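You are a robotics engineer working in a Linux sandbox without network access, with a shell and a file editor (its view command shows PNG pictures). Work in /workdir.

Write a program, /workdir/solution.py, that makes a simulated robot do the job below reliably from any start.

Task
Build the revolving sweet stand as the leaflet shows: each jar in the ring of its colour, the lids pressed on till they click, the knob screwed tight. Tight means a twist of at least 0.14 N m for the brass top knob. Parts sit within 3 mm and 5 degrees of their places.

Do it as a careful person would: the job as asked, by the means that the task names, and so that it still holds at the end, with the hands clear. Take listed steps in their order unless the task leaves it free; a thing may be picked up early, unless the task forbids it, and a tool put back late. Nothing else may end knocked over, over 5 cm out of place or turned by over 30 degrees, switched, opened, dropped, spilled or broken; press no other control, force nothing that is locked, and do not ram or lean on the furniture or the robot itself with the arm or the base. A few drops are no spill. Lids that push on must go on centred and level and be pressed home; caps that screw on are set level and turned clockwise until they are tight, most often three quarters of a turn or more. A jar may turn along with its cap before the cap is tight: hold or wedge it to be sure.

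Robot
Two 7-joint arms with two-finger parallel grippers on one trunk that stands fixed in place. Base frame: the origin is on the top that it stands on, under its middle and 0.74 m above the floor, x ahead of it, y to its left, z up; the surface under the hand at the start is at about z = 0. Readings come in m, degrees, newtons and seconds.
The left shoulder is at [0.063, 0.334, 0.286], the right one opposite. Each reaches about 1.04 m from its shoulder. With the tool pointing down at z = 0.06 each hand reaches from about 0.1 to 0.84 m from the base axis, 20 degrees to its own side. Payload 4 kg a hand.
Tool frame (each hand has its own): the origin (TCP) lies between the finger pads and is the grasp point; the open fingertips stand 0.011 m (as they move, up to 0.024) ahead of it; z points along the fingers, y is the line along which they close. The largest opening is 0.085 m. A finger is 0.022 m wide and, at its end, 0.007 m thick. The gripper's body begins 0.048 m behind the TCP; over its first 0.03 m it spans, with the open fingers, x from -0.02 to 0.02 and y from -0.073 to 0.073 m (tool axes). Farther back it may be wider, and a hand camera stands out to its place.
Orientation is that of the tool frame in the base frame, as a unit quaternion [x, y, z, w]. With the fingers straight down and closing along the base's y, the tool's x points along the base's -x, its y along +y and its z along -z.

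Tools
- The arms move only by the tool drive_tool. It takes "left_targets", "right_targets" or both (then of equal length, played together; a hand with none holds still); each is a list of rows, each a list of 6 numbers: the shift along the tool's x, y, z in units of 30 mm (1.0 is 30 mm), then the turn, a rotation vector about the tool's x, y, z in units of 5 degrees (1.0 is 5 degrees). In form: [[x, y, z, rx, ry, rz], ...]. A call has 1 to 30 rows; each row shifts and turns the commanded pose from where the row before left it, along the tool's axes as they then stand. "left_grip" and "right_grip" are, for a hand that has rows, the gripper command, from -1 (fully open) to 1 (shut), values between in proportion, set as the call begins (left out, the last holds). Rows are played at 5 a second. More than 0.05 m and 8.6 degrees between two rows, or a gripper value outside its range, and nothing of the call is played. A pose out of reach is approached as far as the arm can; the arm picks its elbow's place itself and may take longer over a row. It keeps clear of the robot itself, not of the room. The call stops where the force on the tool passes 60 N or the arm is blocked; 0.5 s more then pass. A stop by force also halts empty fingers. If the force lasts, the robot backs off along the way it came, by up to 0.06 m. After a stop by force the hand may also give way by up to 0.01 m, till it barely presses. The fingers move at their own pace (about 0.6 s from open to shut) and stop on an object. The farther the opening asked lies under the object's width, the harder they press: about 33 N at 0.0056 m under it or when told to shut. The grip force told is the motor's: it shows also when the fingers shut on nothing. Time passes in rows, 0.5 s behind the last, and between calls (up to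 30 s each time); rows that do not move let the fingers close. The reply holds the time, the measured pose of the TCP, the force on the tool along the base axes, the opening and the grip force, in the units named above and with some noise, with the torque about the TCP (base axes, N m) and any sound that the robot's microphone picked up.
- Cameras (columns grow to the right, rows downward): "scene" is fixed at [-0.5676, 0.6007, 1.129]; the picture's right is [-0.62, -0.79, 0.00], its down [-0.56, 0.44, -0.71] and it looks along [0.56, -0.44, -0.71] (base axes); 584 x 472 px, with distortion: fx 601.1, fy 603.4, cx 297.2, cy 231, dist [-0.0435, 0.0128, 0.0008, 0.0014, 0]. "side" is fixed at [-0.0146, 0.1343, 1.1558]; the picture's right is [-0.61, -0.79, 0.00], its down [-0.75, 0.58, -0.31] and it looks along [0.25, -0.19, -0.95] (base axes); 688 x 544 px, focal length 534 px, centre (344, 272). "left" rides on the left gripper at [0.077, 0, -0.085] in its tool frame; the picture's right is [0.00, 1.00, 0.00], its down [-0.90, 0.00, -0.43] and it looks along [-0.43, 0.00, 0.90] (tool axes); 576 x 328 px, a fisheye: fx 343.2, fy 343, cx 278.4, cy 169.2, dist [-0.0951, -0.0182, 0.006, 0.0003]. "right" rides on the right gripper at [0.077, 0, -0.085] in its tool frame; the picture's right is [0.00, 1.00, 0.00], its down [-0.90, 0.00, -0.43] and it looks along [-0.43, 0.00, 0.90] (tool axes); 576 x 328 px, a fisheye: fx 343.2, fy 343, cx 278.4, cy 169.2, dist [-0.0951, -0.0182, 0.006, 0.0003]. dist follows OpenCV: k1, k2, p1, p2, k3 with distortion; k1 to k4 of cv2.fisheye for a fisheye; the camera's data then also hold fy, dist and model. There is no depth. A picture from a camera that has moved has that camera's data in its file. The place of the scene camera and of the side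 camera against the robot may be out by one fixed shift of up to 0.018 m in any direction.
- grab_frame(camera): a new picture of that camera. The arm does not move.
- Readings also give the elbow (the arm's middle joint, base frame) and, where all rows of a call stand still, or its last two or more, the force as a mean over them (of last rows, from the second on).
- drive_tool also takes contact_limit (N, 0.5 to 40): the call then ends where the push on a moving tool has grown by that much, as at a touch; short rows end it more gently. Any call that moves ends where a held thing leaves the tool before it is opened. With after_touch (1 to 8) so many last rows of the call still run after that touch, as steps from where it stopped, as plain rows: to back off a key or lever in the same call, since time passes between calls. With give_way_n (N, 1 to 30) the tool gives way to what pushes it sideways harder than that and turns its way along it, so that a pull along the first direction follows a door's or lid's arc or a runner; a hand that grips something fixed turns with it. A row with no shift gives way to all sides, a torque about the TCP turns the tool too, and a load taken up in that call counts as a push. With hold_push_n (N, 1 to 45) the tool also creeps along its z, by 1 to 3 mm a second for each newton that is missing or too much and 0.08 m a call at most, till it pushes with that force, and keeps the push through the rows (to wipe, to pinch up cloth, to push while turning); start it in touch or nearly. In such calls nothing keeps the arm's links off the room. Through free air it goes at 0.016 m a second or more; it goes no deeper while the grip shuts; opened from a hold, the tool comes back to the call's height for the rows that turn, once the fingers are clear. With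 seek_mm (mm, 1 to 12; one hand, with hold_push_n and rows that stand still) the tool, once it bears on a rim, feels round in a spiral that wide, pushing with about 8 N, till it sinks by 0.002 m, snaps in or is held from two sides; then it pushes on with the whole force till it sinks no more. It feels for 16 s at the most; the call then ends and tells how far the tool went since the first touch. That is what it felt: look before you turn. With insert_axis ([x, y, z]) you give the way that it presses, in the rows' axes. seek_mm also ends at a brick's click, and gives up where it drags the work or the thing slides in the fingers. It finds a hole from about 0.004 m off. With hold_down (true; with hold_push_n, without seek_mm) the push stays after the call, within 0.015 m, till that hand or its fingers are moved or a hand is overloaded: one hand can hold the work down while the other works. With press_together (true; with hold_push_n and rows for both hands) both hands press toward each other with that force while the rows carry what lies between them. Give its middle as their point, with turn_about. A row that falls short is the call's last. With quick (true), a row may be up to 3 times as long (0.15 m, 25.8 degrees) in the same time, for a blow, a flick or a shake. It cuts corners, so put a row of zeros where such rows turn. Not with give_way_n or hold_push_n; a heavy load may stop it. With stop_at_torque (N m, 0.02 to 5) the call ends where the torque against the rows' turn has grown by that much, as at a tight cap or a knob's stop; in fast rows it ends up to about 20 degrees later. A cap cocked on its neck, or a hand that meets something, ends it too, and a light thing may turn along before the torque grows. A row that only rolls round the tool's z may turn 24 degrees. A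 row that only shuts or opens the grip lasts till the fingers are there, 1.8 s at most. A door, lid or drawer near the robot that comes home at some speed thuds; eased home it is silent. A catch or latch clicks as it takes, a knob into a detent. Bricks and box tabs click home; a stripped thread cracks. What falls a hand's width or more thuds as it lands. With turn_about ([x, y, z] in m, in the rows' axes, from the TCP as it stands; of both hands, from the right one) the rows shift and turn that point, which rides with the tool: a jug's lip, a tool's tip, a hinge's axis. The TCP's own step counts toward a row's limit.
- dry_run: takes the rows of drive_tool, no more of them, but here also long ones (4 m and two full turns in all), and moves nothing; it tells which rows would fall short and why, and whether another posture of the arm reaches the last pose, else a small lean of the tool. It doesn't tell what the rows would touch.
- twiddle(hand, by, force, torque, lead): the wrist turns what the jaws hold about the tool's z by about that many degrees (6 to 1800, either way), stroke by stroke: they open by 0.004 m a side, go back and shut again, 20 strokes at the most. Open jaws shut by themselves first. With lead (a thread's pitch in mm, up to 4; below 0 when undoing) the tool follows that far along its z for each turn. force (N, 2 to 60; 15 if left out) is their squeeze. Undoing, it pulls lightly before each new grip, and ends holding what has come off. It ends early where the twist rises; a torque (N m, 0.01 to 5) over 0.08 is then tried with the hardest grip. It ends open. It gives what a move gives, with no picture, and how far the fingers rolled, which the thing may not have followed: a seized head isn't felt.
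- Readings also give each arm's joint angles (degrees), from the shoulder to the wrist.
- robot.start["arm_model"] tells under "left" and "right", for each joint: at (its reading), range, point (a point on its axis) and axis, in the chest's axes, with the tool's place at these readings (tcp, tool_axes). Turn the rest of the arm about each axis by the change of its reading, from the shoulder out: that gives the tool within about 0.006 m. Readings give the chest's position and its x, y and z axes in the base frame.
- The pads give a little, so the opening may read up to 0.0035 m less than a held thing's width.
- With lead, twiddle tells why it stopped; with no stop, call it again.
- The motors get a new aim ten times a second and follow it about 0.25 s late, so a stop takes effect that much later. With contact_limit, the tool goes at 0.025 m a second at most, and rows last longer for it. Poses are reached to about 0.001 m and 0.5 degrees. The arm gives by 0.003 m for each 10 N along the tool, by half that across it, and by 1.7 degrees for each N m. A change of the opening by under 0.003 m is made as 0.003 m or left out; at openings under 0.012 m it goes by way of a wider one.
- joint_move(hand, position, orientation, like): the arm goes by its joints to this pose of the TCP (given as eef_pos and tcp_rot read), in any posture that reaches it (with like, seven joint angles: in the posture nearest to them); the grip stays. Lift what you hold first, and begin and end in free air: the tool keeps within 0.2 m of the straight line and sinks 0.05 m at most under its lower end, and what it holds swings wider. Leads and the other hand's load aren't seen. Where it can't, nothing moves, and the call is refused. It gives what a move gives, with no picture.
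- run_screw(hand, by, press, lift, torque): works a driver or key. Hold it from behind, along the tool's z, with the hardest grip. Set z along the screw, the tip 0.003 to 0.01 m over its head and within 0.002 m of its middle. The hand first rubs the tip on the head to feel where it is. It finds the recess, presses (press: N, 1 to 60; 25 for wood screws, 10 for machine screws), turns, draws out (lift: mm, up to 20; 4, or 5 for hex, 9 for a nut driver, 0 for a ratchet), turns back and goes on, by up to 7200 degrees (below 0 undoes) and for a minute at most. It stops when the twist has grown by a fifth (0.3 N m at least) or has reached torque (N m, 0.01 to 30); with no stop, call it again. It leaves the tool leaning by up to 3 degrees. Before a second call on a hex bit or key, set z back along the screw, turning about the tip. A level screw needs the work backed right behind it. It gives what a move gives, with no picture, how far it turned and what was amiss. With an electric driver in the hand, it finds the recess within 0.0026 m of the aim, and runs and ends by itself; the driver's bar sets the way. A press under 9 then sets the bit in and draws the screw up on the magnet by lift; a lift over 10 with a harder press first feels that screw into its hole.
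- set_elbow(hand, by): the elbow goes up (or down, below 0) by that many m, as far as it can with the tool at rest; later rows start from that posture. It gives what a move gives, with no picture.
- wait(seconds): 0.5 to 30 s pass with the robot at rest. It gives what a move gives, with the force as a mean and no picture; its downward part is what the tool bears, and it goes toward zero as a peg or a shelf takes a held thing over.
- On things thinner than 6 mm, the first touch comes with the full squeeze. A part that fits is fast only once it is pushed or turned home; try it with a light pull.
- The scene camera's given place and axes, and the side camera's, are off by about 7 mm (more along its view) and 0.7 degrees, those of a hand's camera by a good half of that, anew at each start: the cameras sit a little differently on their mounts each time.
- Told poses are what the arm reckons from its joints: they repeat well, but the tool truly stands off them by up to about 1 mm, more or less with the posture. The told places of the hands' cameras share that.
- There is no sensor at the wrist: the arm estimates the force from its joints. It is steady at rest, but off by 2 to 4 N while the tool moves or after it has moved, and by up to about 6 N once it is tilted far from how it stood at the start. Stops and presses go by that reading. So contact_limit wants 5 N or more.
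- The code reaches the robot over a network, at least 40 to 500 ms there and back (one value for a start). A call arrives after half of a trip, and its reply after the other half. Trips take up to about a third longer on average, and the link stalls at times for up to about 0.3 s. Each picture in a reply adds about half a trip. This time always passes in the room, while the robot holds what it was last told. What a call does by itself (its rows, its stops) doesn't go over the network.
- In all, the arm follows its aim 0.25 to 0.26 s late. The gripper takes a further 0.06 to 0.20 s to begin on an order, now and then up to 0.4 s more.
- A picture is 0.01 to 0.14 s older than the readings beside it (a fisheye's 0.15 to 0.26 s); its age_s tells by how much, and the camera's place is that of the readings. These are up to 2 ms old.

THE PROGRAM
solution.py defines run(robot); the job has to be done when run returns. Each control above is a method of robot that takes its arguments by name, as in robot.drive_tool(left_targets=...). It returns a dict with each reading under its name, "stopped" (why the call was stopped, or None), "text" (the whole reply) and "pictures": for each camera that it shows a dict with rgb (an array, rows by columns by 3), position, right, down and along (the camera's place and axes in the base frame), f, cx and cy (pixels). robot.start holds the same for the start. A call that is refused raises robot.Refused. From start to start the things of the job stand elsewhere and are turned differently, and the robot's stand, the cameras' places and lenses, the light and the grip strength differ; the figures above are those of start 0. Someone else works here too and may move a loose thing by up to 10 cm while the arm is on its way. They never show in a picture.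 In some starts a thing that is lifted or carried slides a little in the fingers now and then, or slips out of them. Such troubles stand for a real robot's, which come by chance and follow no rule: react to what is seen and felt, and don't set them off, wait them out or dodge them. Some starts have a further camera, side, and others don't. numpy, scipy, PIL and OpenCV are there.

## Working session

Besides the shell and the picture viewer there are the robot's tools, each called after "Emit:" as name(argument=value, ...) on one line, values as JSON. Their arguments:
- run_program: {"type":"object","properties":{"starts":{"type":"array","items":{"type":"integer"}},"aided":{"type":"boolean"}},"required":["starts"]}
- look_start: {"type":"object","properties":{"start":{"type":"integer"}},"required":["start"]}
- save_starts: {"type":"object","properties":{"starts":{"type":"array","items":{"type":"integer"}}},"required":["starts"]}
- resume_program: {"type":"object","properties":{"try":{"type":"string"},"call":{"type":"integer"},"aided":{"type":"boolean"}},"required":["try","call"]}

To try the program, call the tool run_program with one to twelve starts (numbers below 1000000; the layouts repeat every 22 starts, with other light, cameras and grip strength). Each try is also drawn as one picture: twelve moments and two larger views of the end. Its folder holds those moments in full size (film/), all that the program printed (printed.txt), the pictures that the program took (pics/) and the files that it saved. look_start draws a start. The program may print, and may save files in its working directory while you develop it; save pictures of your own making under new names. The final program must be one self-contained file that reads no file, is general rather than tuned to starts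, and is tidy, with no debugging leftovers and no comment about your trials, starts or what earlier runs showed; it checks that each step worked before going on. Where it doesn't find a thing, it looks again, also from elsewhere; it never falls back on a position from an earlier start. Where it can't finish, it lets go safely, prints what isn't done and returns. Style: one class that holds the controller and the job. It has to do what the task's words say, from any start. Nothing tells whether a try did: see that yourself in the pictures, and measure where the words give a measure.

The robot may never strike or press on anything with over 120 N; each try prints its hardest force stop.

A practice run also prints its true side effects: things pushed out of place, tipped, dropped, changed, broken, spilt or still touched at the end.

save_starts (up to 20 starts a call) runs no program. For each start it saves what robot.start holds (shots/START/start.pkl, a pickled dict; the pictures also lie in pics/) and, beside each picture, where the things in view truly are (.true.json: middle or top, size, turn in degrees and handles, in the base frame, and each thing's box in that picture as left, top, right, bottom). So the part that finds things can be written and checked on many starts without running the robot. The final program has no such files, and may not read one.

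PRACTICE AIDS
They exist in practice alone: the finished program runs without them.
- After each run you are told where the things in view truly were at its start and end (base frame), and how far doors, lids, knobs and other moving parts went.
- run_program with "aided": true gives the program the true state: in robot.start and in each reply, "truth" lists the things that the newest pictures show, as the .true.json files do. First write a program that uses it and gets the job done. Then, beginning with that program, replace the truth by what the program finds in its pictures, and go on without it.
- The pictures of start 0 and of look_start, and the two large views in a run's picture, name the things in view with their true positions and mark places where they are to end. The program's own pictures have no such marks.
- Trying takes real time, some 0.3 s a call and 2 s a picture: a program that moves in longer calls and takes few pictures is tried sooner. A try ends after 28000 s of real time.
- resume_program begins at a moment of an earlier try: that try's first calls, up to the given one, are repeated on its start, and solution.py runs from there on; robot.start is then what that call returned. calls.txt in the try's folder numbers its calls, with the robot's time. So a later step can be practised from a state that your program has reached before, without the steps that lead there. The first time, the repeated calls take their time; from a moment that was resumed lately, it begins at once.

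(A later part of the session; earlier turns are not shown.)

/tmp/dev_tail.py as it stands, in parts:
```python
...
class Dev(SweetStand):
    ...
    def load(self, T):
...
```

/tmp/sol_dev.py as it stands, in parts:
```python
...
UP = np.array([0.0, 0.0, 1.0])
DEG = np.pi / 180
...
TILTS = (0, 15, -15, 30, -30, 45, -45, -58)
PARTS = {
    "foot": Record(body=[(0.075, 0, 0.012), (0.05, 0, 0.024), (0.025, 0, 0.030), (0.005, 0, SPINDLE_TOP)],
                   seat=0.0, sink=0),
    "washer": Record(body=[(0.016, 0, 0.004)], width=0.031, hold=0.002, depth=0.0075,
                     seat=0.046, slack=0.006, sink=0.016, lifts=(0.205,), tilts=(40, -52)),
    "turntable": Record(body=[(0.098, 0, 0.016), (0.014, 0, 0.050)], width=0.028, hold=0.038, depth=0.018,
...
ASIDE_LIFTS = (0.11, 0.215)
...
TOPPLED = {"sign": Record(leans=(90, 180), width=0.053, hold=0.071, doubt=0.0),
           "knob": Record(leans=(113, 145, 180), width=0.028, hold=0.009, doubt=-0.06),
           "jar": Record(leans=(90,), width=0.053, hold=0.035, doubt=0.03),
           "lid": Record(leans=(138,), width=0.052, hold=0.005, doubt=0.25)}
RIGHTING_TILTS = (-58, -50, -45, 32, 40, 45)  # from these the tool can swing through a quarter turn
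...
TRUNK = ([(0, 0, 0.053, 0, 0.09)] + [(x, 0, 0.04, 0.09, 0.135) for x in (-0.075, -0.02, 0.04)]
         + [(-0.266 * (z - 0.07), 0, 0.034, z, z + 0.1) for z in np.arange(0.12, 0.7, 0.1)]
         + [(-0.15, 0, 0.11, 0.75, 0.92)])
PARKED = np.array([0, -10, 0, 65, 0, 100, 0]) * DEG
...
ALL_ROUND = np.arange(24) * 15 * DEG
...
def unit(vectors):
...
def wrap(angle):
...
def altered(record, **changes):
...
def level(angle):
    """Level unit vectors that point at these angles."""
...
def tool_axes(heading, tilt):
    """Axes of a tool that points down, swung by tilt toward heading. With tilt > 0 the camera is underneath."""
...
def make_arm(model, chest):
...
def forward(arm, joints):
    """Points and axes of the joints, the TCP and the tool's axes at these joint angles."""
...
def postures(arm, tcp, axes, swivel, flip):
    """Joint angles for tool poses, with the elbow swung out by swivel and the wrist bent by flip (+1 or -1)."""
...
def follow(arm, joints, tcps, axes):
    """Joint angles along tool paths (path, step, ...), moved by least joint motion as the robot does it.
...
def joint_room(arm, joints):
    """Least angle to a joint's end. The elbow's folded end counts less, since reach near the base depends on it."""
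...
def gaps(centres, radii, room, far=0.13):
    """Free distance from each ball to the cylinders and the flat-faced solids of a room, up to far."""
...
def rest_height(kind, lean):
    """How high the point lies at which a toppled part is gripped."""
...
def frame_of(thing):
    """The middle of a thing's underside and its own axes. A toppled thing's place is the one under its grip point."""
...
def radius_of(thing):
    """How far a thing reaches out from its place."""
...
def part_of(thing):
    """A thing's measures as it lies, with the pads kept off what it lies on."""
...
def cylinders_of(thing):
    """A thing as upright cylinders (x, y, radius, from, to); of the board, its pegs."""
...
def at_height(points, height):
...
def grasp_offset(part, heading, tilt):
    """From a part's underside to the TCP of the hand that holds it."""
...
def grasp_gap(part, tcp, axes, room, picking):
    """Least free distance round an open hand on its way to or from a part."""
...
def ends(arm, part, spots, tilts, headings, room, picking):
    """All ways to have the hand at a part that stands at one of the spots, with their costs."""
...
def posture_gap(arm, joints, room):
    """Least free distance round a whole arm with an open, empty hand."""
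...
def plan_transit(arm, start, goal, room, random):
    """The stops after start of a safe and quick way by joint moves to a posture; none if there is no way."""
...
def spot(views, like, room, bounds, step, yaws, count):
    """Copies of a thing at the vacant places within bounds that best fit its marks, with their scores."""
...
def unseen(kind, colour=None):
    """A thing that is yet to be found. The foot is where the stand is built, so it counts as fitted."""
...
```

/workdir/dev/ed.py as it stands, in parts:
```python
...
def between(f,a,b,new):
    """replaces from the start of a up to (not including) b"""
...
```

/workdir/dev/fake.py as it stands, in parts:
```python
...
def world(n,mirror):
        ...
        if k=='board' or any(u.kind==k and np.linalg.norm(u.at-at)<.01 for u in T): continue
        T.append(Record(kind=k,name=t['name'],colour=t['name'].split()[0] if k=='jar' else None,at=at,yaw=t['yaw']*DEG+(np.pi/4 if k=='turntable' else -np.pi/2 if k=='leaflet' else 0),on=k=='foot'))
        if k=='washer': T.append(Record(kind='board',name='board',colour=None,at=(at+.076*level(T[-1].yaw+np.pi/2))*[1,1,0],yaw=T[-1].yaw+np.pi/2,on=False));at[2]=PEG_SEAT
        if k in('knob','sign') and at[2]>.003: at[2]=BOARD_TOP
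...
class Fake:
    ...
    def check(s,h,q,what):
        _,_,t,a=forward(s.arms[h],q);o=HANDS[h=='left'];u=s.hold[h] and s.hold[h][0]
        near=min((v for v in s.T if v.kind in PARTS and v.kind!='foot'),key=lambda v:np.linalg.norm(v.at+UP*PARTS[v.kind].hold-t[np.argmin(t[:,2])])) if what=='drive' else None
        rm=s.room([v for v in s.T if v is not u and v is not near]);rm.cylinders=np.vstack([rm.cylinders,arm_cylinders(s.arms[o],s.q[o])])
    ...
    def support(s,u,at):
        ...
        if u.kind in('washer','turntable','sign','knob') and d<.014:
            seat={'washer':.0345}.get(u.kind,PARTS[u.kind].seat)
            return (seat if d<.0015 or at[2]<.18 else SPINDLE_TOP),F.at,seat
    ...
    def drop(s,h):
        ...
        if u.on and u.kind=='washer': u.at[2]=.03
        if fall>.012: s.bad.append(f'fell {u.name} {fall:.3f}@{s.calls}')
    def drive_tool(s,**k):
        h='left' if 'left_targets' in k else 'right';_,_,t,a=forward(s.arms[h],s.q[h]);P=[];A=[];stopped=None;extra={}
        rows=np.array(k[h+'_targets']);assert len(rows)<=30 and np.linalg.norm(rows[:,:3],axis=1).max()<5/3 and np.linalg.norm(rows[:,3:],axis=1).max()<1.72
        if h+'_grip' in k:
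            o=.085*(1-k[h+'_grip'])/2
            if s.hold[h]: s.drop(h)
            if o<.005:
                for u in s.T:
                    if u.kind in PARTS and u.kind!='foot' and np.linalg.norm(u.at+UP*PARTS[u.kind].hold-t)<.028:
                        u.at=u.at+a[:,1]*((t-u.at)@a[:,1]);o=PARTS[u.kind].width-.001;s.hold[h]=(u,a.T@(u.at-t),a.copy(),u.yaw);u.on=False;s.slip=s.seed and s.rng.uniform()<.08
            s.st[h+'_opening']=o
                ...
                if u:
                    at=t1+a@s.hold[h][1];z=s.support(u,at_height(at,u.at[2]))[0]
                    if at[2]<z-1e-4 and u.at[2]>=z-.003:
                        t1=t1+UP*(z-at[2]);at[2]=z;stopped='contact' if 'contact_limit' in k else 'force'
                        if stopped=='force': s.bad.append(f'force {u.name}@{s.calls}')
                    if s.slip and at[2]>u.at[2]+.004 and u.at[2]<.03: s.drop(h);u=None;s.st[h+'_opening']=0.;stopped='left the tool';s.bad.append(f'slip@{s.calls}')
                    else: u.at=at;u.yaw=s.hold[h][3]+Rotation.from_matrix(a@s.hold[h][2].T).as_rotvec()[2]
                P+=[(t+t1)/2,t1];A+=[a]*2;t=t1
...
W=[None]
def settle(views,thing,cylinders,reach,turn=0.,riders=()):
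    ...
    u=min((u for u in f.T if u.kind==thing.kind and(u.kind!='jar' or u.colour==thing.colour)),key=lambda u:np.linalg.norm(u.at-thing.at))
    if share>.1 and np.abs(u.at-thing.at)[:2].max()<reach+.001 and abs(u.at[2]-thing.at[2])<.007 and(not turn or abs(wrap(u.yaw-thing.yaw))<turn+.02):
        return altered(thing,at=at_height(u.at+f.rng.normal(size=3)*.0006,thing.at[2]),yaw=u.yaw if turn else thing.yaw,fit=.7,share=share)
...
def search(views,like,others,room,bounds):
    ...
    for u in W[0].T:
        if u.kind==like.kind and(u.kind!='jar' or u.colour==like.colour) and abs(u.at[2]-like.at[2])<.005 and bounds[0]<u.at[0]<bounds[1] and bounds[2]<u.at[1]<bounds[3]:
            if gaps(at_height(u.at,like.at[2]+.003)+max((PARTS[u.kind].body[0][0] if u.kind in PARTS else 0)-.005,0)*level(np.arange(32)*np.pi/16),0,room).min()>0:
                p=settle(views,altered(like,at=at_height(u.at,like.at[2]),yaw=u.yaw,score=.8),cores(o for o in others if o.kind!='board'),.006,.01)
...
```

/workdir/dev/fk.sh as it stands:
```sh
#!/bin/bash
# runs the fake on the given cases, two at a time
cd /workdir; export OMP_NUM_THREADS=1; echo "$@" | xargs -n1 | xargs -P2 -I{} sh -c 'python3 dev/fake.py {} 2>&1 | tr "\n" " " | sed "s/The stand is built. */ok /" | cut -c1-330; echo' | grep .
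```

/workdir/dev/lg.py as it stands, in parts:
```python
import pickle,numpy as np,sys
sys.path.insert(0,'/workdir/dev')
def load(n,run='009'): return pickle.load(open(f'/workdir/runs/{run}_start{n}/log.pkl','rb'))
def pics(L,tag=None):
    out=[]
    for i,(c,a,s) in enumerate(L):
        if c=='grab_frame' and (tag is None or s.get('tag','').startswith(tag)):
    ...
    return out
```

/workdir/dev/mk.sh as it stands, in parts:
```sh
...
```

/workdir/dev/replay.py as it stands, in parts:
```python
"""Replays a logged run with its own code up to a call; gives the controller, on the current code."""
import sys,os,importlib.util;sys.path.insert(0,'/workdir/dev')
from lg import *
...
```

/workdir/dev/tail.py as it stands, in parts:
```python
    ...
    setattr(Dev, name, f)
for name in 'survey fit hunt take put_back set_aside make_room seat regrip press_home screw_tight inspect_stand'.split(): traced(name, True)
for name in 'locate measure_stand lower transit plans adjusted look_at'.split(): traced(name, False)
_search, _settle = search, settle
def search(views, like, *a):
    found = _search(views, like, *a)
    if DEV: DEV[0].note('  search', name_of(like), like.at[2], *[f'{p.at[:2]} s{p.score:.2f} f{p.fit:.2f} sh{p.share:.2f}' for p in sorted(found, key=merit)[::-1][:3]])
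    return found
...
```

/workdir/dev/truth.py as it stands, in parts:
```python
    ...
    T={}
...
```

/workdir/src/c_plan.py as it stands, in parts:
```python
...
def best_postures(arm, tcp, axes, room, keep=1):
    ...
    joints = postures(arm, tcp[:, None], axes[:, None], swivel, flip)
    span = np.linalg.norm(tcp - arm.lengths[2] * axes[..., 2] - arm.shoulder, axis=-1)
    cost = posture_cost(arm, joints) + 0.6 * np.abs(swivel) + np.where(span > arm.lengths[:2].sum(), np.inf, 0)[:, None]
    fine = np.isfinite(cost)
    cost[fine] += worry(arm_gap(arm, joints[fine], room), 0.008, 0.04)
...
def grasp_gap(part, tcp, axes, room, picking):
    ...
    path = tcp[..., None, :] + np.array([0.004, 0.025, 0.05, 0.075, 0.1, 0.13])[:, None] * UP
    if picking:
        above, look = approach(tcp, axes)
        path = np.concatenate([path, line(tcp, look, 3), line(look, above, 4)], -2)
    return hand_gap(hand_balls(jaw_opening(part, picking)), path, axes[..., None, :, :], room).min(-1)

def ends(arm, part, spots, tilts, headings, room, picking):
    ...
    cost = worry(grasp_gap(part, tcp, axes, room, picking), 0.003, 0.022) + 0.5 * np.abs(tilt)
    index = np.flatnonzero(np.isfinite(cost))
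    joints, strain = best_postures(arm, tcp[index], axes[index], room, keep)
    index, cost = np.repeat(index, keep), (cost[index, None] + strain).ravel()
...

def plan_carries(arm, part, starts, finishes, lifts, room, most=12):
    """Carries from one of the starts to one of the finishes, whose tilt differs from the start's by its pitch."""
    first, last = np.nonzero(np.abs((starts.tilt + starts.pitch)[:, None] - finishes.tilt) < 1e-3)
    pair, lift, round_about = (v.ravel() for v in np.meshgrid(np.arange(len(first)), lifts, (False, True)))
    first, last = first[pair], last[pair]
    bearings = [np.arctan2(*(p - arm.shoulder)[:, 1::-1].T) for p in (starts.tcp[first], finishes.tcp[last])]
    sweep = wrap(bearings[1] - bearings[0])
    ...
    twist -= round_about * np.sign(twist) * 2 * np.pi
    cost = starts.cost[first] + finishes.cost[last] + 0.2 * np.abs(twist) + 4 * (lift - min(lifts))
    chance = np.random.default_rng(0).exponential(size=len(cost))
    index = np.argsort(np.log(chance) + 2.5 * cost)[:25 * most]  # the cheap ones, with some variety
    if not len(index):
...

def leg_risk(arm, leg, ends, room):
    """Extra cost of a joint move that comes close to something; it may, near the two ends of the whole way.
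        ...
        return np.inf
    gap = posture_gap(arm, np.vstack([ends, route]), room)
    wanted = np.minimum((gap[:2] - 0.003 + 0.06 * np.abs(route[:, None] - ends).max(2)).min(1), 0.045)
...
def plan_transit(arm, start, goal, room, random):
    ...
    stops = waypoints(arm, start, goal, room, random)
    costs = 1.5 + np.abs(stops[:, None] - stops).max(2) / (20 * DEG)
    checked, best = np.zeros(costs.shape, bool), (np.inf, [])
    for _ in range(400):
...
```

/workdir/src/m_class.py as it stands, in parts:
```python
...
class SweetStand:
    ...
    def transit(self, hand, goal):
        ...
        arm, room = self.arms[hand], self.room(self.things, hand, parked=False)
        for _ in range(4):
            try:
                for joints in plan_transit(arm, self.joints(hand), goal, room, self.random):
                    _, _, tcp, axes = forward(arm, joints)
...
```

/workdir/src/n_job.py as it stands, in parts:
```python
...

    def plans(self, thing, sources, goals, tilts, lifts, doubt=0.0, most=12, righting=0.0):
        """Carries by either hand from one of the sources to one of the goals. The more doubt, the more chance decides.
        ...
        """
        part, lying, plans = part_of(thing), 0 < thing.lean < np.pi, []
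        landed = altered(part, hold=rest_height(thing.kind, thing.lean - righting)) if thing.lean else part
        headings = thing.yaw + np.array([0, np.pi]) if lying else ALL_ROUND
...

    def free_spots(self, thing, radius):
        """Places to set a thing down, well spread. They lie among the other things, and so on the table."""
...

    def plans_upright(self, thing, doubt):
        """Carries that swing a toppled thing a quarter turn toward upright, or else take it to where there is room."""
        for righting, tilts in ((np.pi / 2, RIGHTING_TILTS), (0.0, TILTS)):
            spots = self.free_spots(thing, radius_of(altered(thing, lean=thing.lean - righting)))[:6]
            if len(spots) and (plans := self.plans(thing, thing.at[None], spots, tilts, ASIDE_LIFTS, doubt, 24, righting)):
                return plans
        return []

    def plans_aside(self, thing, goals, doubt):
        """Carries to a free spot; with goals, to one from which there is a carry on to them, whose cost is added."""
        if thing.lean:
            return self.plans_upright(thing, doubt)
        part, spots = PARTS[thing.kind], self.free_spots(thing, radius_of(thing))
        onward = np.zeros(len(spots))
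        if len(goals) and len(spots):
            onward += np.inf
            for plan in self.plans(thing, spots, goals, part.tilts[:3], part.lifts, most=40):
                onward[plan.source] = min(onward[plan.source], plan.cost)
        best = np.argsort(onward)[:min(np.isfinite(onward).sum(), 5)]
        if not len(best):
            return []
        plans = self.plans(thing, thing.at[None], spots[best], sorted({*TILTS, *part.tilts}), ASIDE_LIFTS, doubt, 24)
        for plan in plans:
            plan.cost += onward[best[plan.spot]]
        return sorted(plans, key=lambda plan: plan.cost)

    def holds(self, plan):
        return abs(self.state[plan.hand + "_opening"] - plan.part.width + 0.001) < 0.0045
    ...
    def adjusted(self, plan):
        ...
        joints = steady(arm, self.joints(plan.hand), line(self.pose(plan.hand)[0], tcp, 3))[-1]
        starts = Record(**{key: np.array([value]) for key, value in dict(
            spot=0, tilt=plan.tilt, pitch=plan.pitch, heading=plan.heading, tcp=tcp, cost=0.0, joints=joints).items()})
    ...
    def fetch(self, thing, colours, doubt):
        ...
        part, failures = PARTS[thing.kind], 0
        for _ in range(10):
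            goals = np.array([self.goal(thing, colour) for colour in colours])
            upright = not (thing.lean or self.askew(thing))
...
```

```bash
cd /workdir; cat > /tmp/t.py <<'E'
import sys;sys.path.insert(0,'/workdir/dev')
from replay import *
import pickle,copy
def hook(i,d,L):
    if i==143:
        pickle.dump((d.joints('left'),d.joints('right'),vars(d.room(d.things,'left',parked=False)),L[0][2]),open('/tmp/tr.pkl','wb'));raise Halt
replay('013','4',hook)
E
export OMP_NUM_THREADS=1; python3 /tmp/t.py; cat > /tmp/t2.py <<'E'
import sys;sys.path.insert(0,'/workdir/dev')
from replay import *
import pickle,time
q,qr,room,st=pickle.load(open('/tmp/tr.pkl','rb'));room=Record(**room);arm=make_arm(st['arm_model']['left'],np.array(st['chest position']))
print((q/DEG).round(),(qr/DEG).round(),posture_gap(arm,q,room),(arm.range/DEG).round().T)
rng=np.random.default_rng(1)
for _ in range(8):
    t=time.process_time();w=plan_transit(arm,q,PARKED,room,rng);print(len(w),(w[:1]/DEG).round(),round(time.process_time()-t,1))
E
python3 /tmp/t2.py; grep -h "transit" runs/012_start*/trace.txt | awk '{print $NF}' | sort | uniq -c | sort -k2 | tr '\n' ' '
```

```text
Stopped: the left arm finds no way back
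[ 34.  32.   4.  84. 145. -67. 104.] [  0. -10.   0.  65.   0. 100.   0.] 0.07799999523162843 [[-175. -126. -175.    2. -175. -117. -175.]
 [ 175.  126.  175.  145.  175.  117.  175.]]
3 [[ 34.  32. -20.  81. 122. -22.  81.]] 0.5
3 [[ 36.  20.  -3.  88. 118. -26.  87.]] 0.4
0 [] 0.5
0 [] 0.5
0 [] 0.5
3 [[ 34.  33.  -2.  76. 121. -44.  91.]] 0.3
0 [] 0.5
0 [] 0.5
    345 (0.0s)      17 (0.1s)       4 (0.2s)       2 (0.3s)       2 (0.4s)       1 (0.7s)       1 (1.1s) 
```

```bash
cd /workdir; python3 - <<'E'
import sys;sys.path.insert(0,'/workdir/dev');from ed import *
between('c_plan.py','def leg_risk(','    gap = posture_gap(arm, np.vstack([ends','''def leg_times(arm, stops):
    """Seconds for a joint move between any two stops; endless where the tool would stray or sink too far for one."""
    first, second = np.triu_indices(len(stops), 1)
    tcps = forward(arm, np.linspace(stops[first], stops[second], 7))[2]
    strays = np.linalg.norm(np.cross(tcps - tcps[0], unit(tcps[-1] - tcps[0])), axis=2).max(0)
    sinks = tcps[[0, -1], :, 2].min(0) - tcps[..., 2].min(0)
    times = np.full((len(stops), len(stops)), np.inf)
    times[first, second] = np.where((strays > 0.175) | (sinks > 0.037), np.inf,
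                                    1.5 + np.abs(stops[first] - stops[second]).max(1) / (20 * DEG))
    return np.minimum(times, times.T)


def leg_risk(arm, leg, ends, room):
    """Extra cost of a joint move that comes close to something; it may, near the two ends of the whole way."""
    route = np.linspace(*leg, 2 + int(np.abs(leg[1] - leg[0]).max() / (4 * DEG)))
''')
sub('c_plan.py','    costs = 1.5 + np.abs(stops[:, None] - stops).max(2) / (20 * DEG)\n','    costs = leg_times(arm, stops)\n')
sub('c_plan.py','''    span = np.linalg.norm(tcp - arm.lengths[2] * axes[..., 2] - arm.shoulder, axis=-1)
    cost = posture_cost(arm, joints) + 0.6 * np.abs(swivel) + np.where(span > arm.lengths[:2].sum(), np.inf, 0)[:, None]
''','''    cost = posture_cost(arm, joints) + 0.6 * np.abs(swivel)
''')
sub('c_plan.py','''    index = np.flatnonzero(np.isfinite(cost))
    joints, strain''','''    if picking:
        cost += 0.2 * worry(postures(arm, approach(tcp, axes)[0], axes, 0 * tilt, 1)[:, 3], 14 * DEG, 40 * DEG)
    index = np.flatnonzero(np.isfinite(cost))
    joints, strain''')
sub('m_class.py','''        for _ in range(4):
            try:
                for joints in plan_transit''','''        for _ in range(6):
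            try:
                for joints in plan_transit''')
E
dev/mk.sh; export OMP_NUM_THREADS=1; python3 /tmp/t2.py; python3 - <<'E'
import numpy as np
u,f=.4209,.3143;s=u+f-1e-4;print(np.degrees(np.arccos((s*s-u*u-f*f)/(2*u*f))))
E
```

```text
[ 34.  32.   4.  84. 145. -67. 104.] [  0. -10.   0.  65.   0. 100.   0.] 0.07799999523162843 [[-175. -126. -175.    2. -175. -117. -175.]
 [ 175.  126.  175.  145.  175.  117.  175.]]
3 [[ 27.  20.  -0.  49. 148. -65.  92.]] 0.3
3 [[ 36.  20.  -3.  88. 118. -26.  87.]] 0.2
4 [[ 37.  24.  10.  67. 152. -82.  98.]] 0.2
0 [] 0.2
4 [[ 38.  30.   3.  77. 140. -69.  92.]] 0.5
3 [[ 34.  33.  -2.  76. 121. -44.  91.]] 0.2
4 [[ 34.  27.   4.  76. 138. -66.  99.]] 0.2
3 [[ 38.  26.   3.  77. 129. -55.  99.]] 0.2
1.9102230080885525
```

```bash
cd /workdir; python3 - <<'E'
def sub(a,b):
    s=open('dev/fake.py').read();assert s.count(a)==1,(a,s.count(a));open('dev/fake.py','w').write(s.replace(a,b))
sub("T.append(Record(kind=k,name","T.append(Record(lean=0.,kind=k,name")
sub("T.append(Record(kind='board',","T.append(Record(lean=0.,kind='board',")
sub("np.linalg.norm(v.at+UP*PARTS[v.kind].hold-t[","np.linalg.norm(v.at+UP*part_of(v).hold-t[")
sub("seat={'washer':.0345}","seat={'washer':.036}")
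sub("        if fall>.012: s.bad.append(f'fell {u.name} {fall:.3f}@{s.calls}')","""        if fall>.012: s.bad.append(f'fell {u.name} {fall:.3f}@{s.calls}')
        if u.lean: u.lean=0. if u.lean<55*DEG else min(TOPPLED[u.kind].leans,key=lambda l:abs(l*DEG-u.lean))*DEG;s.bad.append(f'lean{u.lean/DEG:.0f}')
    def topple(s,u):
        for _ in range(300):
            v=altered(u,at=at_height(u.at+level(s.rng.uniform(0,7))*s.rng.uniform(0,.1),0.),yaw=s.rng.uniform(-3,3),lean=s.rng.choice(TOPPLED[u.kind].leans)*DEG if u.kind in TOPPLED else 0.)
            rm=s.room([t for t in s.T if t is not u]);c=np.array(cylinders_of(v))
            if gaps(np.c_[c[:,:2],c[:,0]*0+.005],c[:,2],rm).min()>0: vars(u).update(vars(v));s.bad.append(f'toppled {u.name} {u.lean/DEG:.0f}');return""")
sub("""np.linalg.norm(u.at+UP*PARTS[u.kind].hold-t)<.028:
                        u.at=u.at+a[:,1]*((t-u.at)@a[:,1]);o=PARTS[u.kind].width-.001;s.hold[h]=(u,a.T@(u.at-t),a.copy(),u.yaw);u.on=False;s.slip=s.seed and s.rng.uniform()<.08""",
"""np.linalg.norm(u.at+UP*part_of(u).hold-t)<.028:
                        u.at=u.at+a[:,1]*((t-u.at)@a[:,1]);o=part_of(u).width-.001;u.on=False;s.slip=s.seed and s.rng.uniform()<(.08 if s.seed<100 else .35*(not u.lean))
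                        s.hold[h]=(u,a.T@(u.at+(u.lean>0)*part_of(u).hold*UP-t),a.copy(),u.yaw,a.T@frame_of(u)[1][:,2] if u.lean else None)""")
sub("at=t1+a@s.hold[h][1];z=","""at=t1+a@s.hold[h][1]
                    if u.lean: ax=a@s.hold[h][4];u.lean=max(np.arccos(np.clip(ax[2],-1,1)),1e-6);at=at-rest_height(u.kind,u.lean)*UP
                    z=""")
sub("s.drop(h);u=None;s.st[h+'_opening']=0.;","s.drop(h);s.rng.uniform()<.7 and s.topple(u);u=None;s.st[h+'_opening']=0.;")
sub("else: u.at=at;u.yaw=s.hold","else: u.at=at;u.yaw=np.arctan2(ax[1],ax[0]) if u.lean else s.hold")
sub("    if share>.1 and np.abs(u.at-thing.at)[:2].max()<reach+.001","    if share>.1 and u.lean==thing.lean and np.abs(u.at-thing.at)[:2].max()<reach+.001")
sub("(not turn or abs(wrap(u.yaw-thing.yaw))<turn+.02)","(not turn or u.lean>3 or abs(wrap(u.yaw-thing.yaw))<turn+.02)")
sub("        if u.kind==like.kind and(","        if u.kind==like.kind and u.lean==like.lean and(")
sub("if u.kind in PARTS else 0)-.005,0)","if u.kind in PARTS and not u.lean else 0)-.005,0)")
E
sed -i "s/for name in 'survey fit hunt take put_back set_aside make_room seat regrip/for name in 'survey fit hunt take put_back set_aside make_room seat put_on regrip/; s/'locate measure_stand lower/'locate confirm measure_stand lower/; s/return f\"<{name_of(v)} {v.at} {self.true(v)}>\"/return f\"<{name_of(v)} {v.at}{f' LEAN {v.lean \/ DEG:.0f} y{v.yaw \/ DEG:.0f}' if v.lean else ''} {self.true(v)}>\"/; s/name_of(like), like.at\[2\], /name_of(like), like.at[2], round(like.lean \/ DEG), /" dev/tail.py; dev/mk.sh; time dev/fk.sh 3 5m 4:101 7:102 11:103 14:104
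```

```text
5m ok clock 702 cpu 17 worst (0.0039, 'drive', 31) asides 1 hunts 0 takes 13 looks 13 [] [] 
3 ok clock 665 cpu 17 worst (0.0039, 'drive', 31) asides 1 hunts 0 takes 13 looks 13 [] [] 
7:102 Stopped: cannot take the red jar to the stand Not done: red jar, green jar, yellow jar, brown jar, lid, lid, lid, lid    clock 760 cpu 27 worst (0.0039, 'drive', 31) asides 8 hunts 10 takes 14 looks 35 ['red sweet jar', 'green sweet jar', 'yellow sweet jar', 'brown sweet jar', 'sweet jar lid', 'sweet jar lid', 'sweet jar l
4:101 Stopped: cannot take the red jar to the stand Not done: red jar, green jar, yellow jar, brown jar, lid, lid, lid, lid    clock 928 cpu 39 worst (0.0039, 'drive', 31) asides 12 hunts 14 takes 19 looks 47 ['red sweet jar', 'green sweet jar', 'yellow sweet jar', 'brown sweet jar', 'sweet jar lid', 'sweet jar lid', 'sweet jar 
11:103 Stopped: cannot take the yellow jar to the stand Not done: green jar, yellow jar, brown jar, lid, lid, lid, lid    clock 808 cpu 28 worst (0.0039, 'drive', 32) asides 8 hunts 10 takes 15 looks 36 ['green sweet jar', 'yellow sweet jar', 'brown sweet jar', 'sweet jar lid', 'sweet jar lid', 'sweet jar lid', 'sweet jar lid'] 
14:104 Stopped: cannot take the red jar to the stand Not done: red jar, yellow jar, brown jar, lid, lid, lid, lid    clock 959 cpu 32 worst (-0.0009, 'drive', 84) asides 8 hunts 15 takes 21 looks 51 ['red sweet jar', 'yellow sweet jar', 'brown sweet jar', 'sweet jar lid', 'sweet jar lid', 'sweet jar lid', 'sweet jar lid'] ['topp
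real	1m30.185s
user	2m35.682s
sys	0m7.340s
```

```bash
cd /workdir; grep -v "search\|transit\|look_at\|locate" /tmp/fk/4:101/trace.txt | sed 's/ \+/ /g' | cut -c1-230 | grep -n "jar" | head -24
```

```text
139: 186 543 fit <red jar [ 0.256 -0.087 0. ] err [-0.1 1. 0. ]> ['red']
140: 186 543 plans <red jar [ 0.256 -0.087 0. ] err [-0.1 1. 0. ]> [[ 0.256 -0.087 0. ]] [[0.252 0.007 0.039]] [ 0 15 -15 30 -30 45 -45 -58] [0.14 0.215] 0 -> [24]<left t15 h90 r0 c0.5 to [0.252 0.007 0.039] <red jar [ 0.256 -0.087 0.
141: 186 543 take [24]<left t15 h90 r0 c0.5 to [0.252 0.007 0.039] <red jar [ 0.256 -0.087 0. ] err [-0.1 1. 0. ]> op 0.04>
142: 190 552 confirm <> <red jar [ 0.255 -0.088 0. ] err [-0.7 -0.5 0. ]> -> True (0.0s)
143: 190 552 adjusted <left t15 h90 r0 c0.5 to [0.252 0.007 0.039] <red jar [ 0.255 -0.088 0. ] err [-0.7 -0.5 0. ]> op 0.075> -> <left t15 h90 r0 c0.3 to [0.252 0.007 0.039] <red jar [ 0.255 -0.088 0. ] err [-0.7 -0.5 0. ]> op 0.075>
145: 194 557 put_back <left t15 h90 r0 c0.3 to [0.252 0.007 0.039] <red jar [ 0.255 -0.089 0.012] err [-46.5 -21. 11.6]> op 0.0>
146: 196 559 hunt <red jar [ 0.255 -0.089 0. ] err [-46.5 -21. 0. ]>
147: 203 570 =hunt <red jar [ 0.302 -0.068 0. ] LEAN 90 y-59 err [-0.1 -0.2 0. ]> -> None (0.7s)
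148: 203 570 =put_back <left t15 h90 r0 c0.3 to [0.252 0.007 0.039] <red jar [ 0.302 -0.068 0. ] LEAN 90 y-59 err [-0.1 -0.2 0. ]> op 0.065> -> None (0.7s)
149: 203 570 =take [24]<left t15 h90 r0 c0.5 to [0.252 0.007 0.039] <red jar [ 0.302 -0.068 0. ] LEAN 90 y-59 err [-0.1 -0.2 0. ]> op 0.065> -> None (1.0s)
150: 203 570 plans <red jar [ 0.302 -0.068 0. ] LEAN 90 y-59 err [-0.1 -0.2 0. ]> [[ 0.302 -0.068 0. ]] [[ 0.38 0.24 0. ] [ 0.38 0.34 0. ] [ 0.38 -0.2 0. ] [-58 -50 -45 32 40 45] [0.11 0.215] 0.4000 24 1.5708 -> [] (0.0s)
151: 203 570 plans <red jar [ 0.302 -0.068 0. ] LEAN 90 y-59 err [-0.1 -0.2 0. ]> [[ 0.302 -0.068 0. ]] [[ 0.38 0.34 0. ] [ 0.38 0.24 0. ] [ 0.38 -0.2 0. ] [ 0 15 -15 30 -30 45 -45 -58] [0.11 0.215] 0.4000 24 0.0000 -> [48]<right t0 h
152: 203 570 set_aside [48]<right t0 h121 r-31 c0.1 to [ 0.38 -0.2 0. ] <red jar [ 0.302 -0.068 0. ] LEAN 90 y-59 err [-0.1 -0.2 0. ]> op 0.04>
153: 203 570 take [48]<right t0 h121 r-31 c0.1 to [ 0.38 -0.2 0. ] <red jar [ 0.302 -0.068 0. ] LEAN 90 y-59 err [-0.1 -0.2 0. ]> op 0.04>
154: 207 577 confirm <> <red jar [ 0.302 -0.068 0. ] LEAN 90 y-59 err [ 0.1 -0.3 0. ]> -> True (0.0s)
155: 207 577 adjusted <right t0 h121 r-31 c0.1 to [ 0.38 -0.2 0. ] <red jar [ 0.302 -0.068 0. ] LEAN 90 y-59 err [ 0.1 -0.3 0. ]> op 0.075> -> <right t0 h121 r-31 c0.1 to [ 0.38 -0.2 0. ] <red jar [ 0.302 -0.068 0. ] LEAN 90 y-59 err 
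156: 212 584 =take [48]<right t0 h121 r-31 c0.1 to [ 0.38 -0.2 0. ] <red jar [ 0.38 -0.2 0.11] LEAN 90 y-90 err [-0. -0.3 -0. ]> op 0.052> -> <right t0 h121 r-31 c0.1 to [ 0.38 -0.2 0. ] <red jar [ 0.38 -0.2 0.11] LEAN 90 y-90 err [-0
158: 214 588 lower <right t0 h121 r-31 c0.1 to [ 0.38 -0.2 0. ] <red jar [ 0.38 -0.2 -0. ] LEAN 90 y-90 err [-0. -0.3 -0. ]> op 0.052> [ 0.38 -0.2 0. ] -> -0.0000 (0.0s)
159: 216 591 hunt <red jar [ 0.38 -0.2 0. ] LEAN 90 y-90 err [-0. -0.3 0. ]>
160: 223 606 =hunt <red jar [ 0.381 -0.199 0. ] LEAN 90 y-90 err [0.5 1.1 0. ]> -> None (0.7s)
161: 223 606 =set_aside [48]<right t0 h121 r-31 c0.1 to [ 0.38 -0.2 0. ] <red jar [ 0.381 -0.199 0. ] LEAN 90 y-90 err [0.5 1.1 0. ]> op 0.065> -> None (1.1s)
162: 223 606 plans <red jar [ 0.381 -0.199 0. ] LEAN 90 y-90 err [0.5 1.1 0. ]> [[ 0.381 -0.199 0. ]] [[ 0.38 0.24 0. ] [ 0.38 0.34 0. ] [ 0.38 -0.2 0. ] [-58 -50 -45 32 40 45] [0.11 0.215] 0.8000 24 1.5708 -> [] (0.0s)
163: 223 606 plans <red jar [ 0.381 -0.199 0. ] LEAN 90 y-90 err [0.5 1.1 0. ]> [[ 0.381 -0.199 0. ]] [[ 0.38 0.34 0. ] [ 0.38 0.24 0. ] [ 0.38 -0.2 0. ] [ 0 15 -15 30 -30 45 -45 -58] [0.11 0.215] 0.8000 24 0.0000 -> [48]<right t0 h-9
164: 223 606 set_aside [48]<right t0 h-90 r0 c0.2 to [ 0.38 -0.2 0. ] <red jar [ 0.381 -0.199 0. ] LEAN 90 y-90 err [0.5 1.1 0. ]> op 0.065>
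```

```bash
cd /workdir; cat > /tmp/t.py <<'E'
import sys;sys.path.insert(0,'/workdir/dev')
from replay import *
import pickle
np.set_printoptions(precision=3,suppress=True,linewidth=200)
st=pickle.load(open('/workdir/shots/4/start.pkl','rb'));arm=make_arm(st['arm_model']['right'],np.array(st['chest position']))
room=Record(cylinders=np.array(TRUNK),solids=[])
for kind,lean in (('jar',90),('sign',90),('sign',180),('knob',113),('knob',180),('lid',138)):
    t=altered(unseen(kind,'red'),at=np.array([.38,-.2,0]),lean=lean*DEG,yaw=0.);p=part_of(t);tl=np.array(RIGHTING_TILTS)*DEG
    l=altered(p,hold=rest_height(kind,t.lean-np.pi/2));ta=tl-np.sign(tl)*np.pi/2
    print(kind,lean,round(p.hold,4),round(l.hold,4),grasp_gap(p,t.at+grasp_offset(p,0*tl,tl),tool_axes(0*tl,tl),room,True),grasp_gap(l,t.at+grasp_offset(l,0*tl,ta),tool_axes(0*tl,ta),room,False))
    for yaw in (0,90,180,270):
        e=ends(arm,p,t.at[None],tl,np.array([yaw*DEG]),room,True);print('   ',yaw,[f'{a/DEG:.0f}:{c:.1f}' for a,c in zip(e.tilt,e.cost)][::2],end='')
    print()
E
export OMP_NUM_THREADS=1; python3 /tmp/t.py
```

```text
jar 90 0.0265 0.0335 [0.033 0.04  0.044 0.051 0.043 0.031] [0.055 0.05  0.038 0.04  0.045 0.049]
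    0 ['-58:1.2', '-50:0.8', '-45:0.7']    90 ['-58:0.5', '-50:0.4', '-45:0.4', '32:0.3', '40:0.3', '45:0.4']    180 ['32:0.3', '40:0.3', '45:0.4']    270 ['-58:0.5', '-50:0.4', '-45:0.4', '32:0.3', '40:0.3', '45:0.4']
sign 90 0.0264 0.071 [0.033 0.04  0.044 0.051 0.043 0.031] [0.078 0.078 0.075 0.077 0.078 0.078]
    0 ['-58:1.2', '-50:0.8', '-45:0.7']    90 ['-58:0.5', '-50:0.4', '-45:0.4', '32:0.3', '40:0.3', '45:0.4']    180 ['32:0.3', '40:0.3', '45:0.4']    270 ['-58:0.5', '-50:0.4', '-45:0.4', '32:0.3', '40:0.3', '45:0.4']
sign 180 0.014 0.0264 [0.025 0.032 0.035 0.042 0.034 0.022] [0.052 0.047 0.035 0.037 0.042 0.046]
    0 ['-58:1.2', '-50:0.8', '-45:0.7']    90 ['-58:0.5', '-50:0.4', '-45:0.4', '32:0.3', '40:0.3', '45:0.4']    180 ['32:0.3', '40:0.3', '45:0.4']    270 ['-58:0.5', '-50:0.4', '-45:0.4', '32:0.3', '40:0.3', '45:0.4']
knob 113 0.0142 0.0128 [0.024 0.03  0.033 0.04  0.036 0.025] [0.037 0.033 0.023 0.022 0.028 0.031]
    0 ['-58:1.2', '-50:0.8', '-45:0.7']    90 ['-58:0.5', '-50:0.4', '-45:0.4', '32:0.3', '40:0.3', '45:0.4']    180 ['32:0.3', '40:0.3', '45:0.4']    270 ['-58:0.5', '-50:0.4', '-45:0.4', '32:0.3', '40:0.3', '45:0.4']
knob 180 0.0122 0.014 [0.024 0.03  0.033 0.04  0.036 0.025] [0.04  0.037 0.027 0.025 0.031 0.034]
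    0 ['-58:1.2', '-50:0.8', '-45:0.7']    90 ['-58:0.5', '-50:0.4', '-45:0.4', '32:0.3', '40:0.3', '45:0.4']    180 ['32:0.3', '40:0.3', '45:0.4']    270 ['-58:0.5', '-50:0.4', '-45:0.4', '32:0.3', '40:0.3', '45:0.4']
lid 138 0.021 0.0227 [0.028 0.035 0.038 0.045 0.037 0.026] [0.044 0.039 0.027 0.029 0.035 0.038]
    0 ['-58:1.2', '-50:0.8', '-45:0.7']    90 ['-58:0.5', '-50:0.4', '-45:0.4', '32:0.3', '40:0.3', '45:0.4']    180 ['32:0.3', '40:0.3', '45:0.4']    270 ['-58:0.5', '-50:0.4', '-45:0.4', '32:0.3', '40:0.3', '45:0.4']
```

```bash
cd /workdir; cat > /tmp/t.py <<'E'
import sys;sys.path.insert(0,'/workdir/dev')
import fake;from fake import *
np.set_printoptions(precision=3,suppress=True,linewidth=200)
os.chdir('/tmp/fk');f=W[0]=Fake(4,False,0);e=S.SweetStand(f);e.survey();e.seen_at=[t.at for t in e.things]
t=e.the('jar');t.at=np.array([.38,-.2,0]);t.lean=90*DEG;t.yaw=-90*DEG
old=S.route_cost
def rc(arm,j,tcps,axes):
    c,r=old(arm,j,tcps,axes);_,miss=follow(arm,j,tcps,axes);print(len(c),np.isfinite(c).sum(),'miss',np.percentile(miss,[0,50]),'room',np.percentile(joint_room(arm,r).min(1)/DEG,[50,100]));return c,r
S.route_cost=rc
print(len(e.plans_upright(t,0)))
E
export OMP_NUM_THREADS=1; python3 /tmp/t.py
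```

```text
600 386 miss [0. 0.] room [26.209 68.589]
600 364 miss [0. 0.] room [11.579 54.255]
48
```

```bash
cd /workdir; cat >> /tmp/t.py <<'E'
print(e.plans_upright(t,0)[0].pitch)
oe=S.ends
def en(*a):
    r=oe(*a);print(a[1].hold,a[1].depth,a[3]/DEG,len(r.cost));return r
S.ends=en;e.plans_upright(t,0)
E
export OMP_NUM_THREADS=1; python3 /tmp/t.py | tail -12
```

```text
48
600 386 miss [0. 0.] room [26.209 68.589]
600 364 miss [0. 0.] room [11.579 54.255]
-0.0
0.0265 0.015 [-58. -50. -45.  32.  40.  45.] 0
0.0265 0.015 [-58. -50. -45.  32.  40.  45.] 0
0.0265 0.015 [  0.  15. -15.  30. -30.  45. -45. -58.] 8
0.0265 0.015 [-15.   0.  15.] 226
600 386 miss [0. 0.] room [26.209 68.589]
0.0265 0.015 [  0.  15. -15.  30. -30.  45. -45. -58.] 12
0.0265 0.015 [-15.   0.  15.] 162
600 364 miss [0. 0.] room [11.579 54.255]
```

```bash
cd /workdir; python3 - <<'E'
import sys;sys.path.insert(0,'/workdir/dev');from ed import *
sub('c_plan.py','''    cost = starts.cost[first] + finishes.cost[last] + 0.2 * np.abs(twist) + 4 * (lift - min(lifts))
''','''    cost = starts.cost[first] + finishes.cost[last] + 0.2 * np.abs(twist) + 4 * (lift - min(lifts))
    cost += finishes.onward[finishes.spot[last], way_round(starts.yaw + twist + sweep)]
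''')
sub('c_plan.py','''def plan_carries(''','''def way_round(angle):
    """The number of the direction in ALL_ROUND that is nearest to an angle."""
    return np.round(angle / ALL_ROUND[1]).astype(int) % len(ALL_ROUND)


def plan_carries(''')
sub('c_plan.py','''    """Carries from one of the starts to one of the finishes, whose tilt differs from the start's by its pitch."""
''','''    """Carries from one of the starts to one of the finishes, whose tilt differs from the start's by its pitch.

    The finishes also tell what it costs to go on from each spot, for each way round that the part may lie there.
    """
''')
between('n_job.py','    def plans(','    def free_spots(','''    def plans(self, thing, sources, goals, tilts, lifts, doubt=0.0, most=12, righting=0.0, onward=0.0):
        """Carries by either hand from one of the sources to one of the goals. The more doubt, the more chance decides.

        A toppled thing is gripped across its axis, and swung toward upright by righting.
        """
        part, lying, plans = part_of(thing), 0 < thing.lean < np.pi, []
        landed = altered(part, hold=rest_height(thing.kind, thing.lean - righting)) if thing.lean else part
        headings = thing.yaw + np.array([0, np.pi]) if lying else ALL_ROUND
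        for hand, arm in self.arms.items():
            room = self.room(self.besides(thing), hand)
            starts = ends(arm, part, sources, np.array(tilts) * DEG, headings, room, True)
            starts.yaw, starts.pitch = thing.yaw, -righting * np.sign(starts.tilt)
            starts.cost += doubt * self.random.uniform(size=len(starts.cost))
            starts.cost[lying * starts.pitch * np.cos(starts.heading - thing.yaw) < 0] = np.inf
            if self.askew(thing) and len(sources) == 1:
                starts.cost += 4 * np.abs(np.sin(starts.heading - self.off_board(thing.at)[1]))
            if len(starts.cost):
                finishes = ends(arm, landed, goals, np.unique(starts.tilt + starts.pitch), ALL_ROUND, room, False)
                finishes.onward = onward + np.zeros((len(goals), len(ALL_ROUND)))
                plans += [altered(plan, hand=hand, part=part, thing=thing, goals=goals)
                          for plan in plan_carries(arm, part, starts, finishes, lifts, room, most)]
        return sorted(plans, key=lambda plan: plan.cost)

''')
between('n_job.py','    def plans_upright(','    def holds(','''    def plans_upright(self, thing, doubt):
        """Carries that swing a toppled thing a quarter turn toward upright, or else lay it where that can be done."""
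        spots = self.free_spots(thing, radius_of(altered(thing, lean=thing.lean - np.pi / 2)))
        if plans := self.plans(thing, thing.at[None], spots, RIGHTING_TILTS, ASIDE_LIFTS, doubt, 24, np.pi / 2):
            return plans
        spots = self.free_spots(thing, radius_of(thing))
        onward = np.full((len(spots), len(ALL_ROUND)), np.inf)
        for hand, arm in self.arms.items():
            room = self.room(self.besides(thing), hand)
            grips = ends(arm, part_of(thing), spots, np.array(RIGHTING_TILTS) * DEG, ALL_ROUND, room, True)
            np.minimum.at(onward, (grips.spot, way_round(grips.heading + np.pi * (grips.tilt > 0))), grips.cost)
        return self.plans(thing, thing.at[None], spots, TILTS, ASIDE_LIFTS, doubt, 24, onward=onward)

    def plans_aside(self, thing, goals, doubt):
        """Carries to a free spot; with goals, to one from which there is a carry on to them, whose cost is added."""
        if thing.lean:
            return self.plans_upright(thing, doubt)
        part, spots = PARTS[thing.kind], self.free_spots(thing, radius_of(thing))
        onward = np.full(len(spots), np.inf if len(goals) else 0.0)
        for plan in self.plans(thing, spots, goals, part.tilts[:3], part.lifts, most=40):
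            onward[plan.source] = min(onward[plan.source], plan.cost)
        best = np.argsort(onward)[:min(np.isfinite(onward).sum(), 5)]
        return self.plans(thing, thing.at[None], spots[best], sorted({*TILTS, *part.tilts}), ASIDE_LIFTS, doubt, 24,
                          onward=onward[best, None])

''')
sub('n_job.py','''        part, lying, plans = part_of(thing), 0 < thing.lean < np.pi, []
''','''        if not (len(sources) and len(goals)):
            return []
        part, lying, plans = part_of(thing), 0 < thing.lean < np.pi, []
''')
sub('n_job.py','''        starts = Record(**{key''','''        starts = Record(yaw=plan.thing.yaw, **{key''')
sub('n_job.py','for _ in range(10):\n            goals','for _ in range(14):\n            goals')
E
dev/mk.sh; sed -i 's/cut -c1-330/cut -c1-${W:-330}/' dev/fk.sh; time W=600 dev/fk.sh 4:101 7:102 11:103 14:104 | sed 's/sweet //g; s/stand //g; s/toppled/T/g'
```

```text
7:102 ok clock 800 cpu 21 worst (0.0039, 'drive', 31) asides 2 hunts 4 takes 17 looks 25 [] ['moved jar lid@59', 'slip@110', 'T red jar 90', 'slip@128', 'moved yellow jar@136', 'lean90', 'lean0'] 
11:103 Stopped: cannot take the yellow jar to the Not done: green jar, yellow jar, brown jar, lid, lid, lid, lid    clock 599 cpu 16 worst (0.0039, 'drive', 32) asides 2 hunts 5 takes 10 looks 21 ['green jar', 'yellow jar', 'brown jar', 'jar lid', 'jar lid', 'jar lid', 'jar lid'] ['moved jar lid@121', 'slip@128', 'T yellow jar 90', 'slip@146', 'lean90', 'moved jar lid@174', 'lean0', 'T yellow jar 90', 'slip@205'] 
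4:101 ok clock 1133 cpu 48 worst (0.0039, 'drive', 31) asides 9 hunts 13 takes 27 looks 52 [] ['slip@85', 'slip@115', 'moved green jar@120', 'T brass top knob 113', 'slip@132', 'lean0', 'T red jar 90', 'slip@209', 'lean90', 'lean0', 'moved jar lid@263', 'T red jar 90', 'slip@271', 'lean0', 'T green jar 90', 'slip@344', 'lean0', 'T jar lid 138', 'slip@471', 'lean0'] 
14:104 Stopped: cannot take the brown jar to the Not done: brown jar, lid, lid, lid, lid    clock 1136 cpu 47 worst (-0.0303, 'drive', 421) asides 13 hunts 16 takes 26 looks 56 ['brown jar', 'jar lid', 'jar lid', 'jar lid', 'jar lid'] ['T brass top knob 113', 'slip@98', 'lean113', 'lean0', 'slip@158', 'slip@199', 'moved jar lid@206', 'T red jar 90', 'slip@233', 'moved jar lid@240', 'lean0', 'T red jar 90', 'slip@270', 'lean90', 'lean0', 'T brown jar 90', 'slip@363', 'T jar lid 138', 'slip@396'
real	1m26.757s
user	2m10.581s
sys	0m4.428s
```

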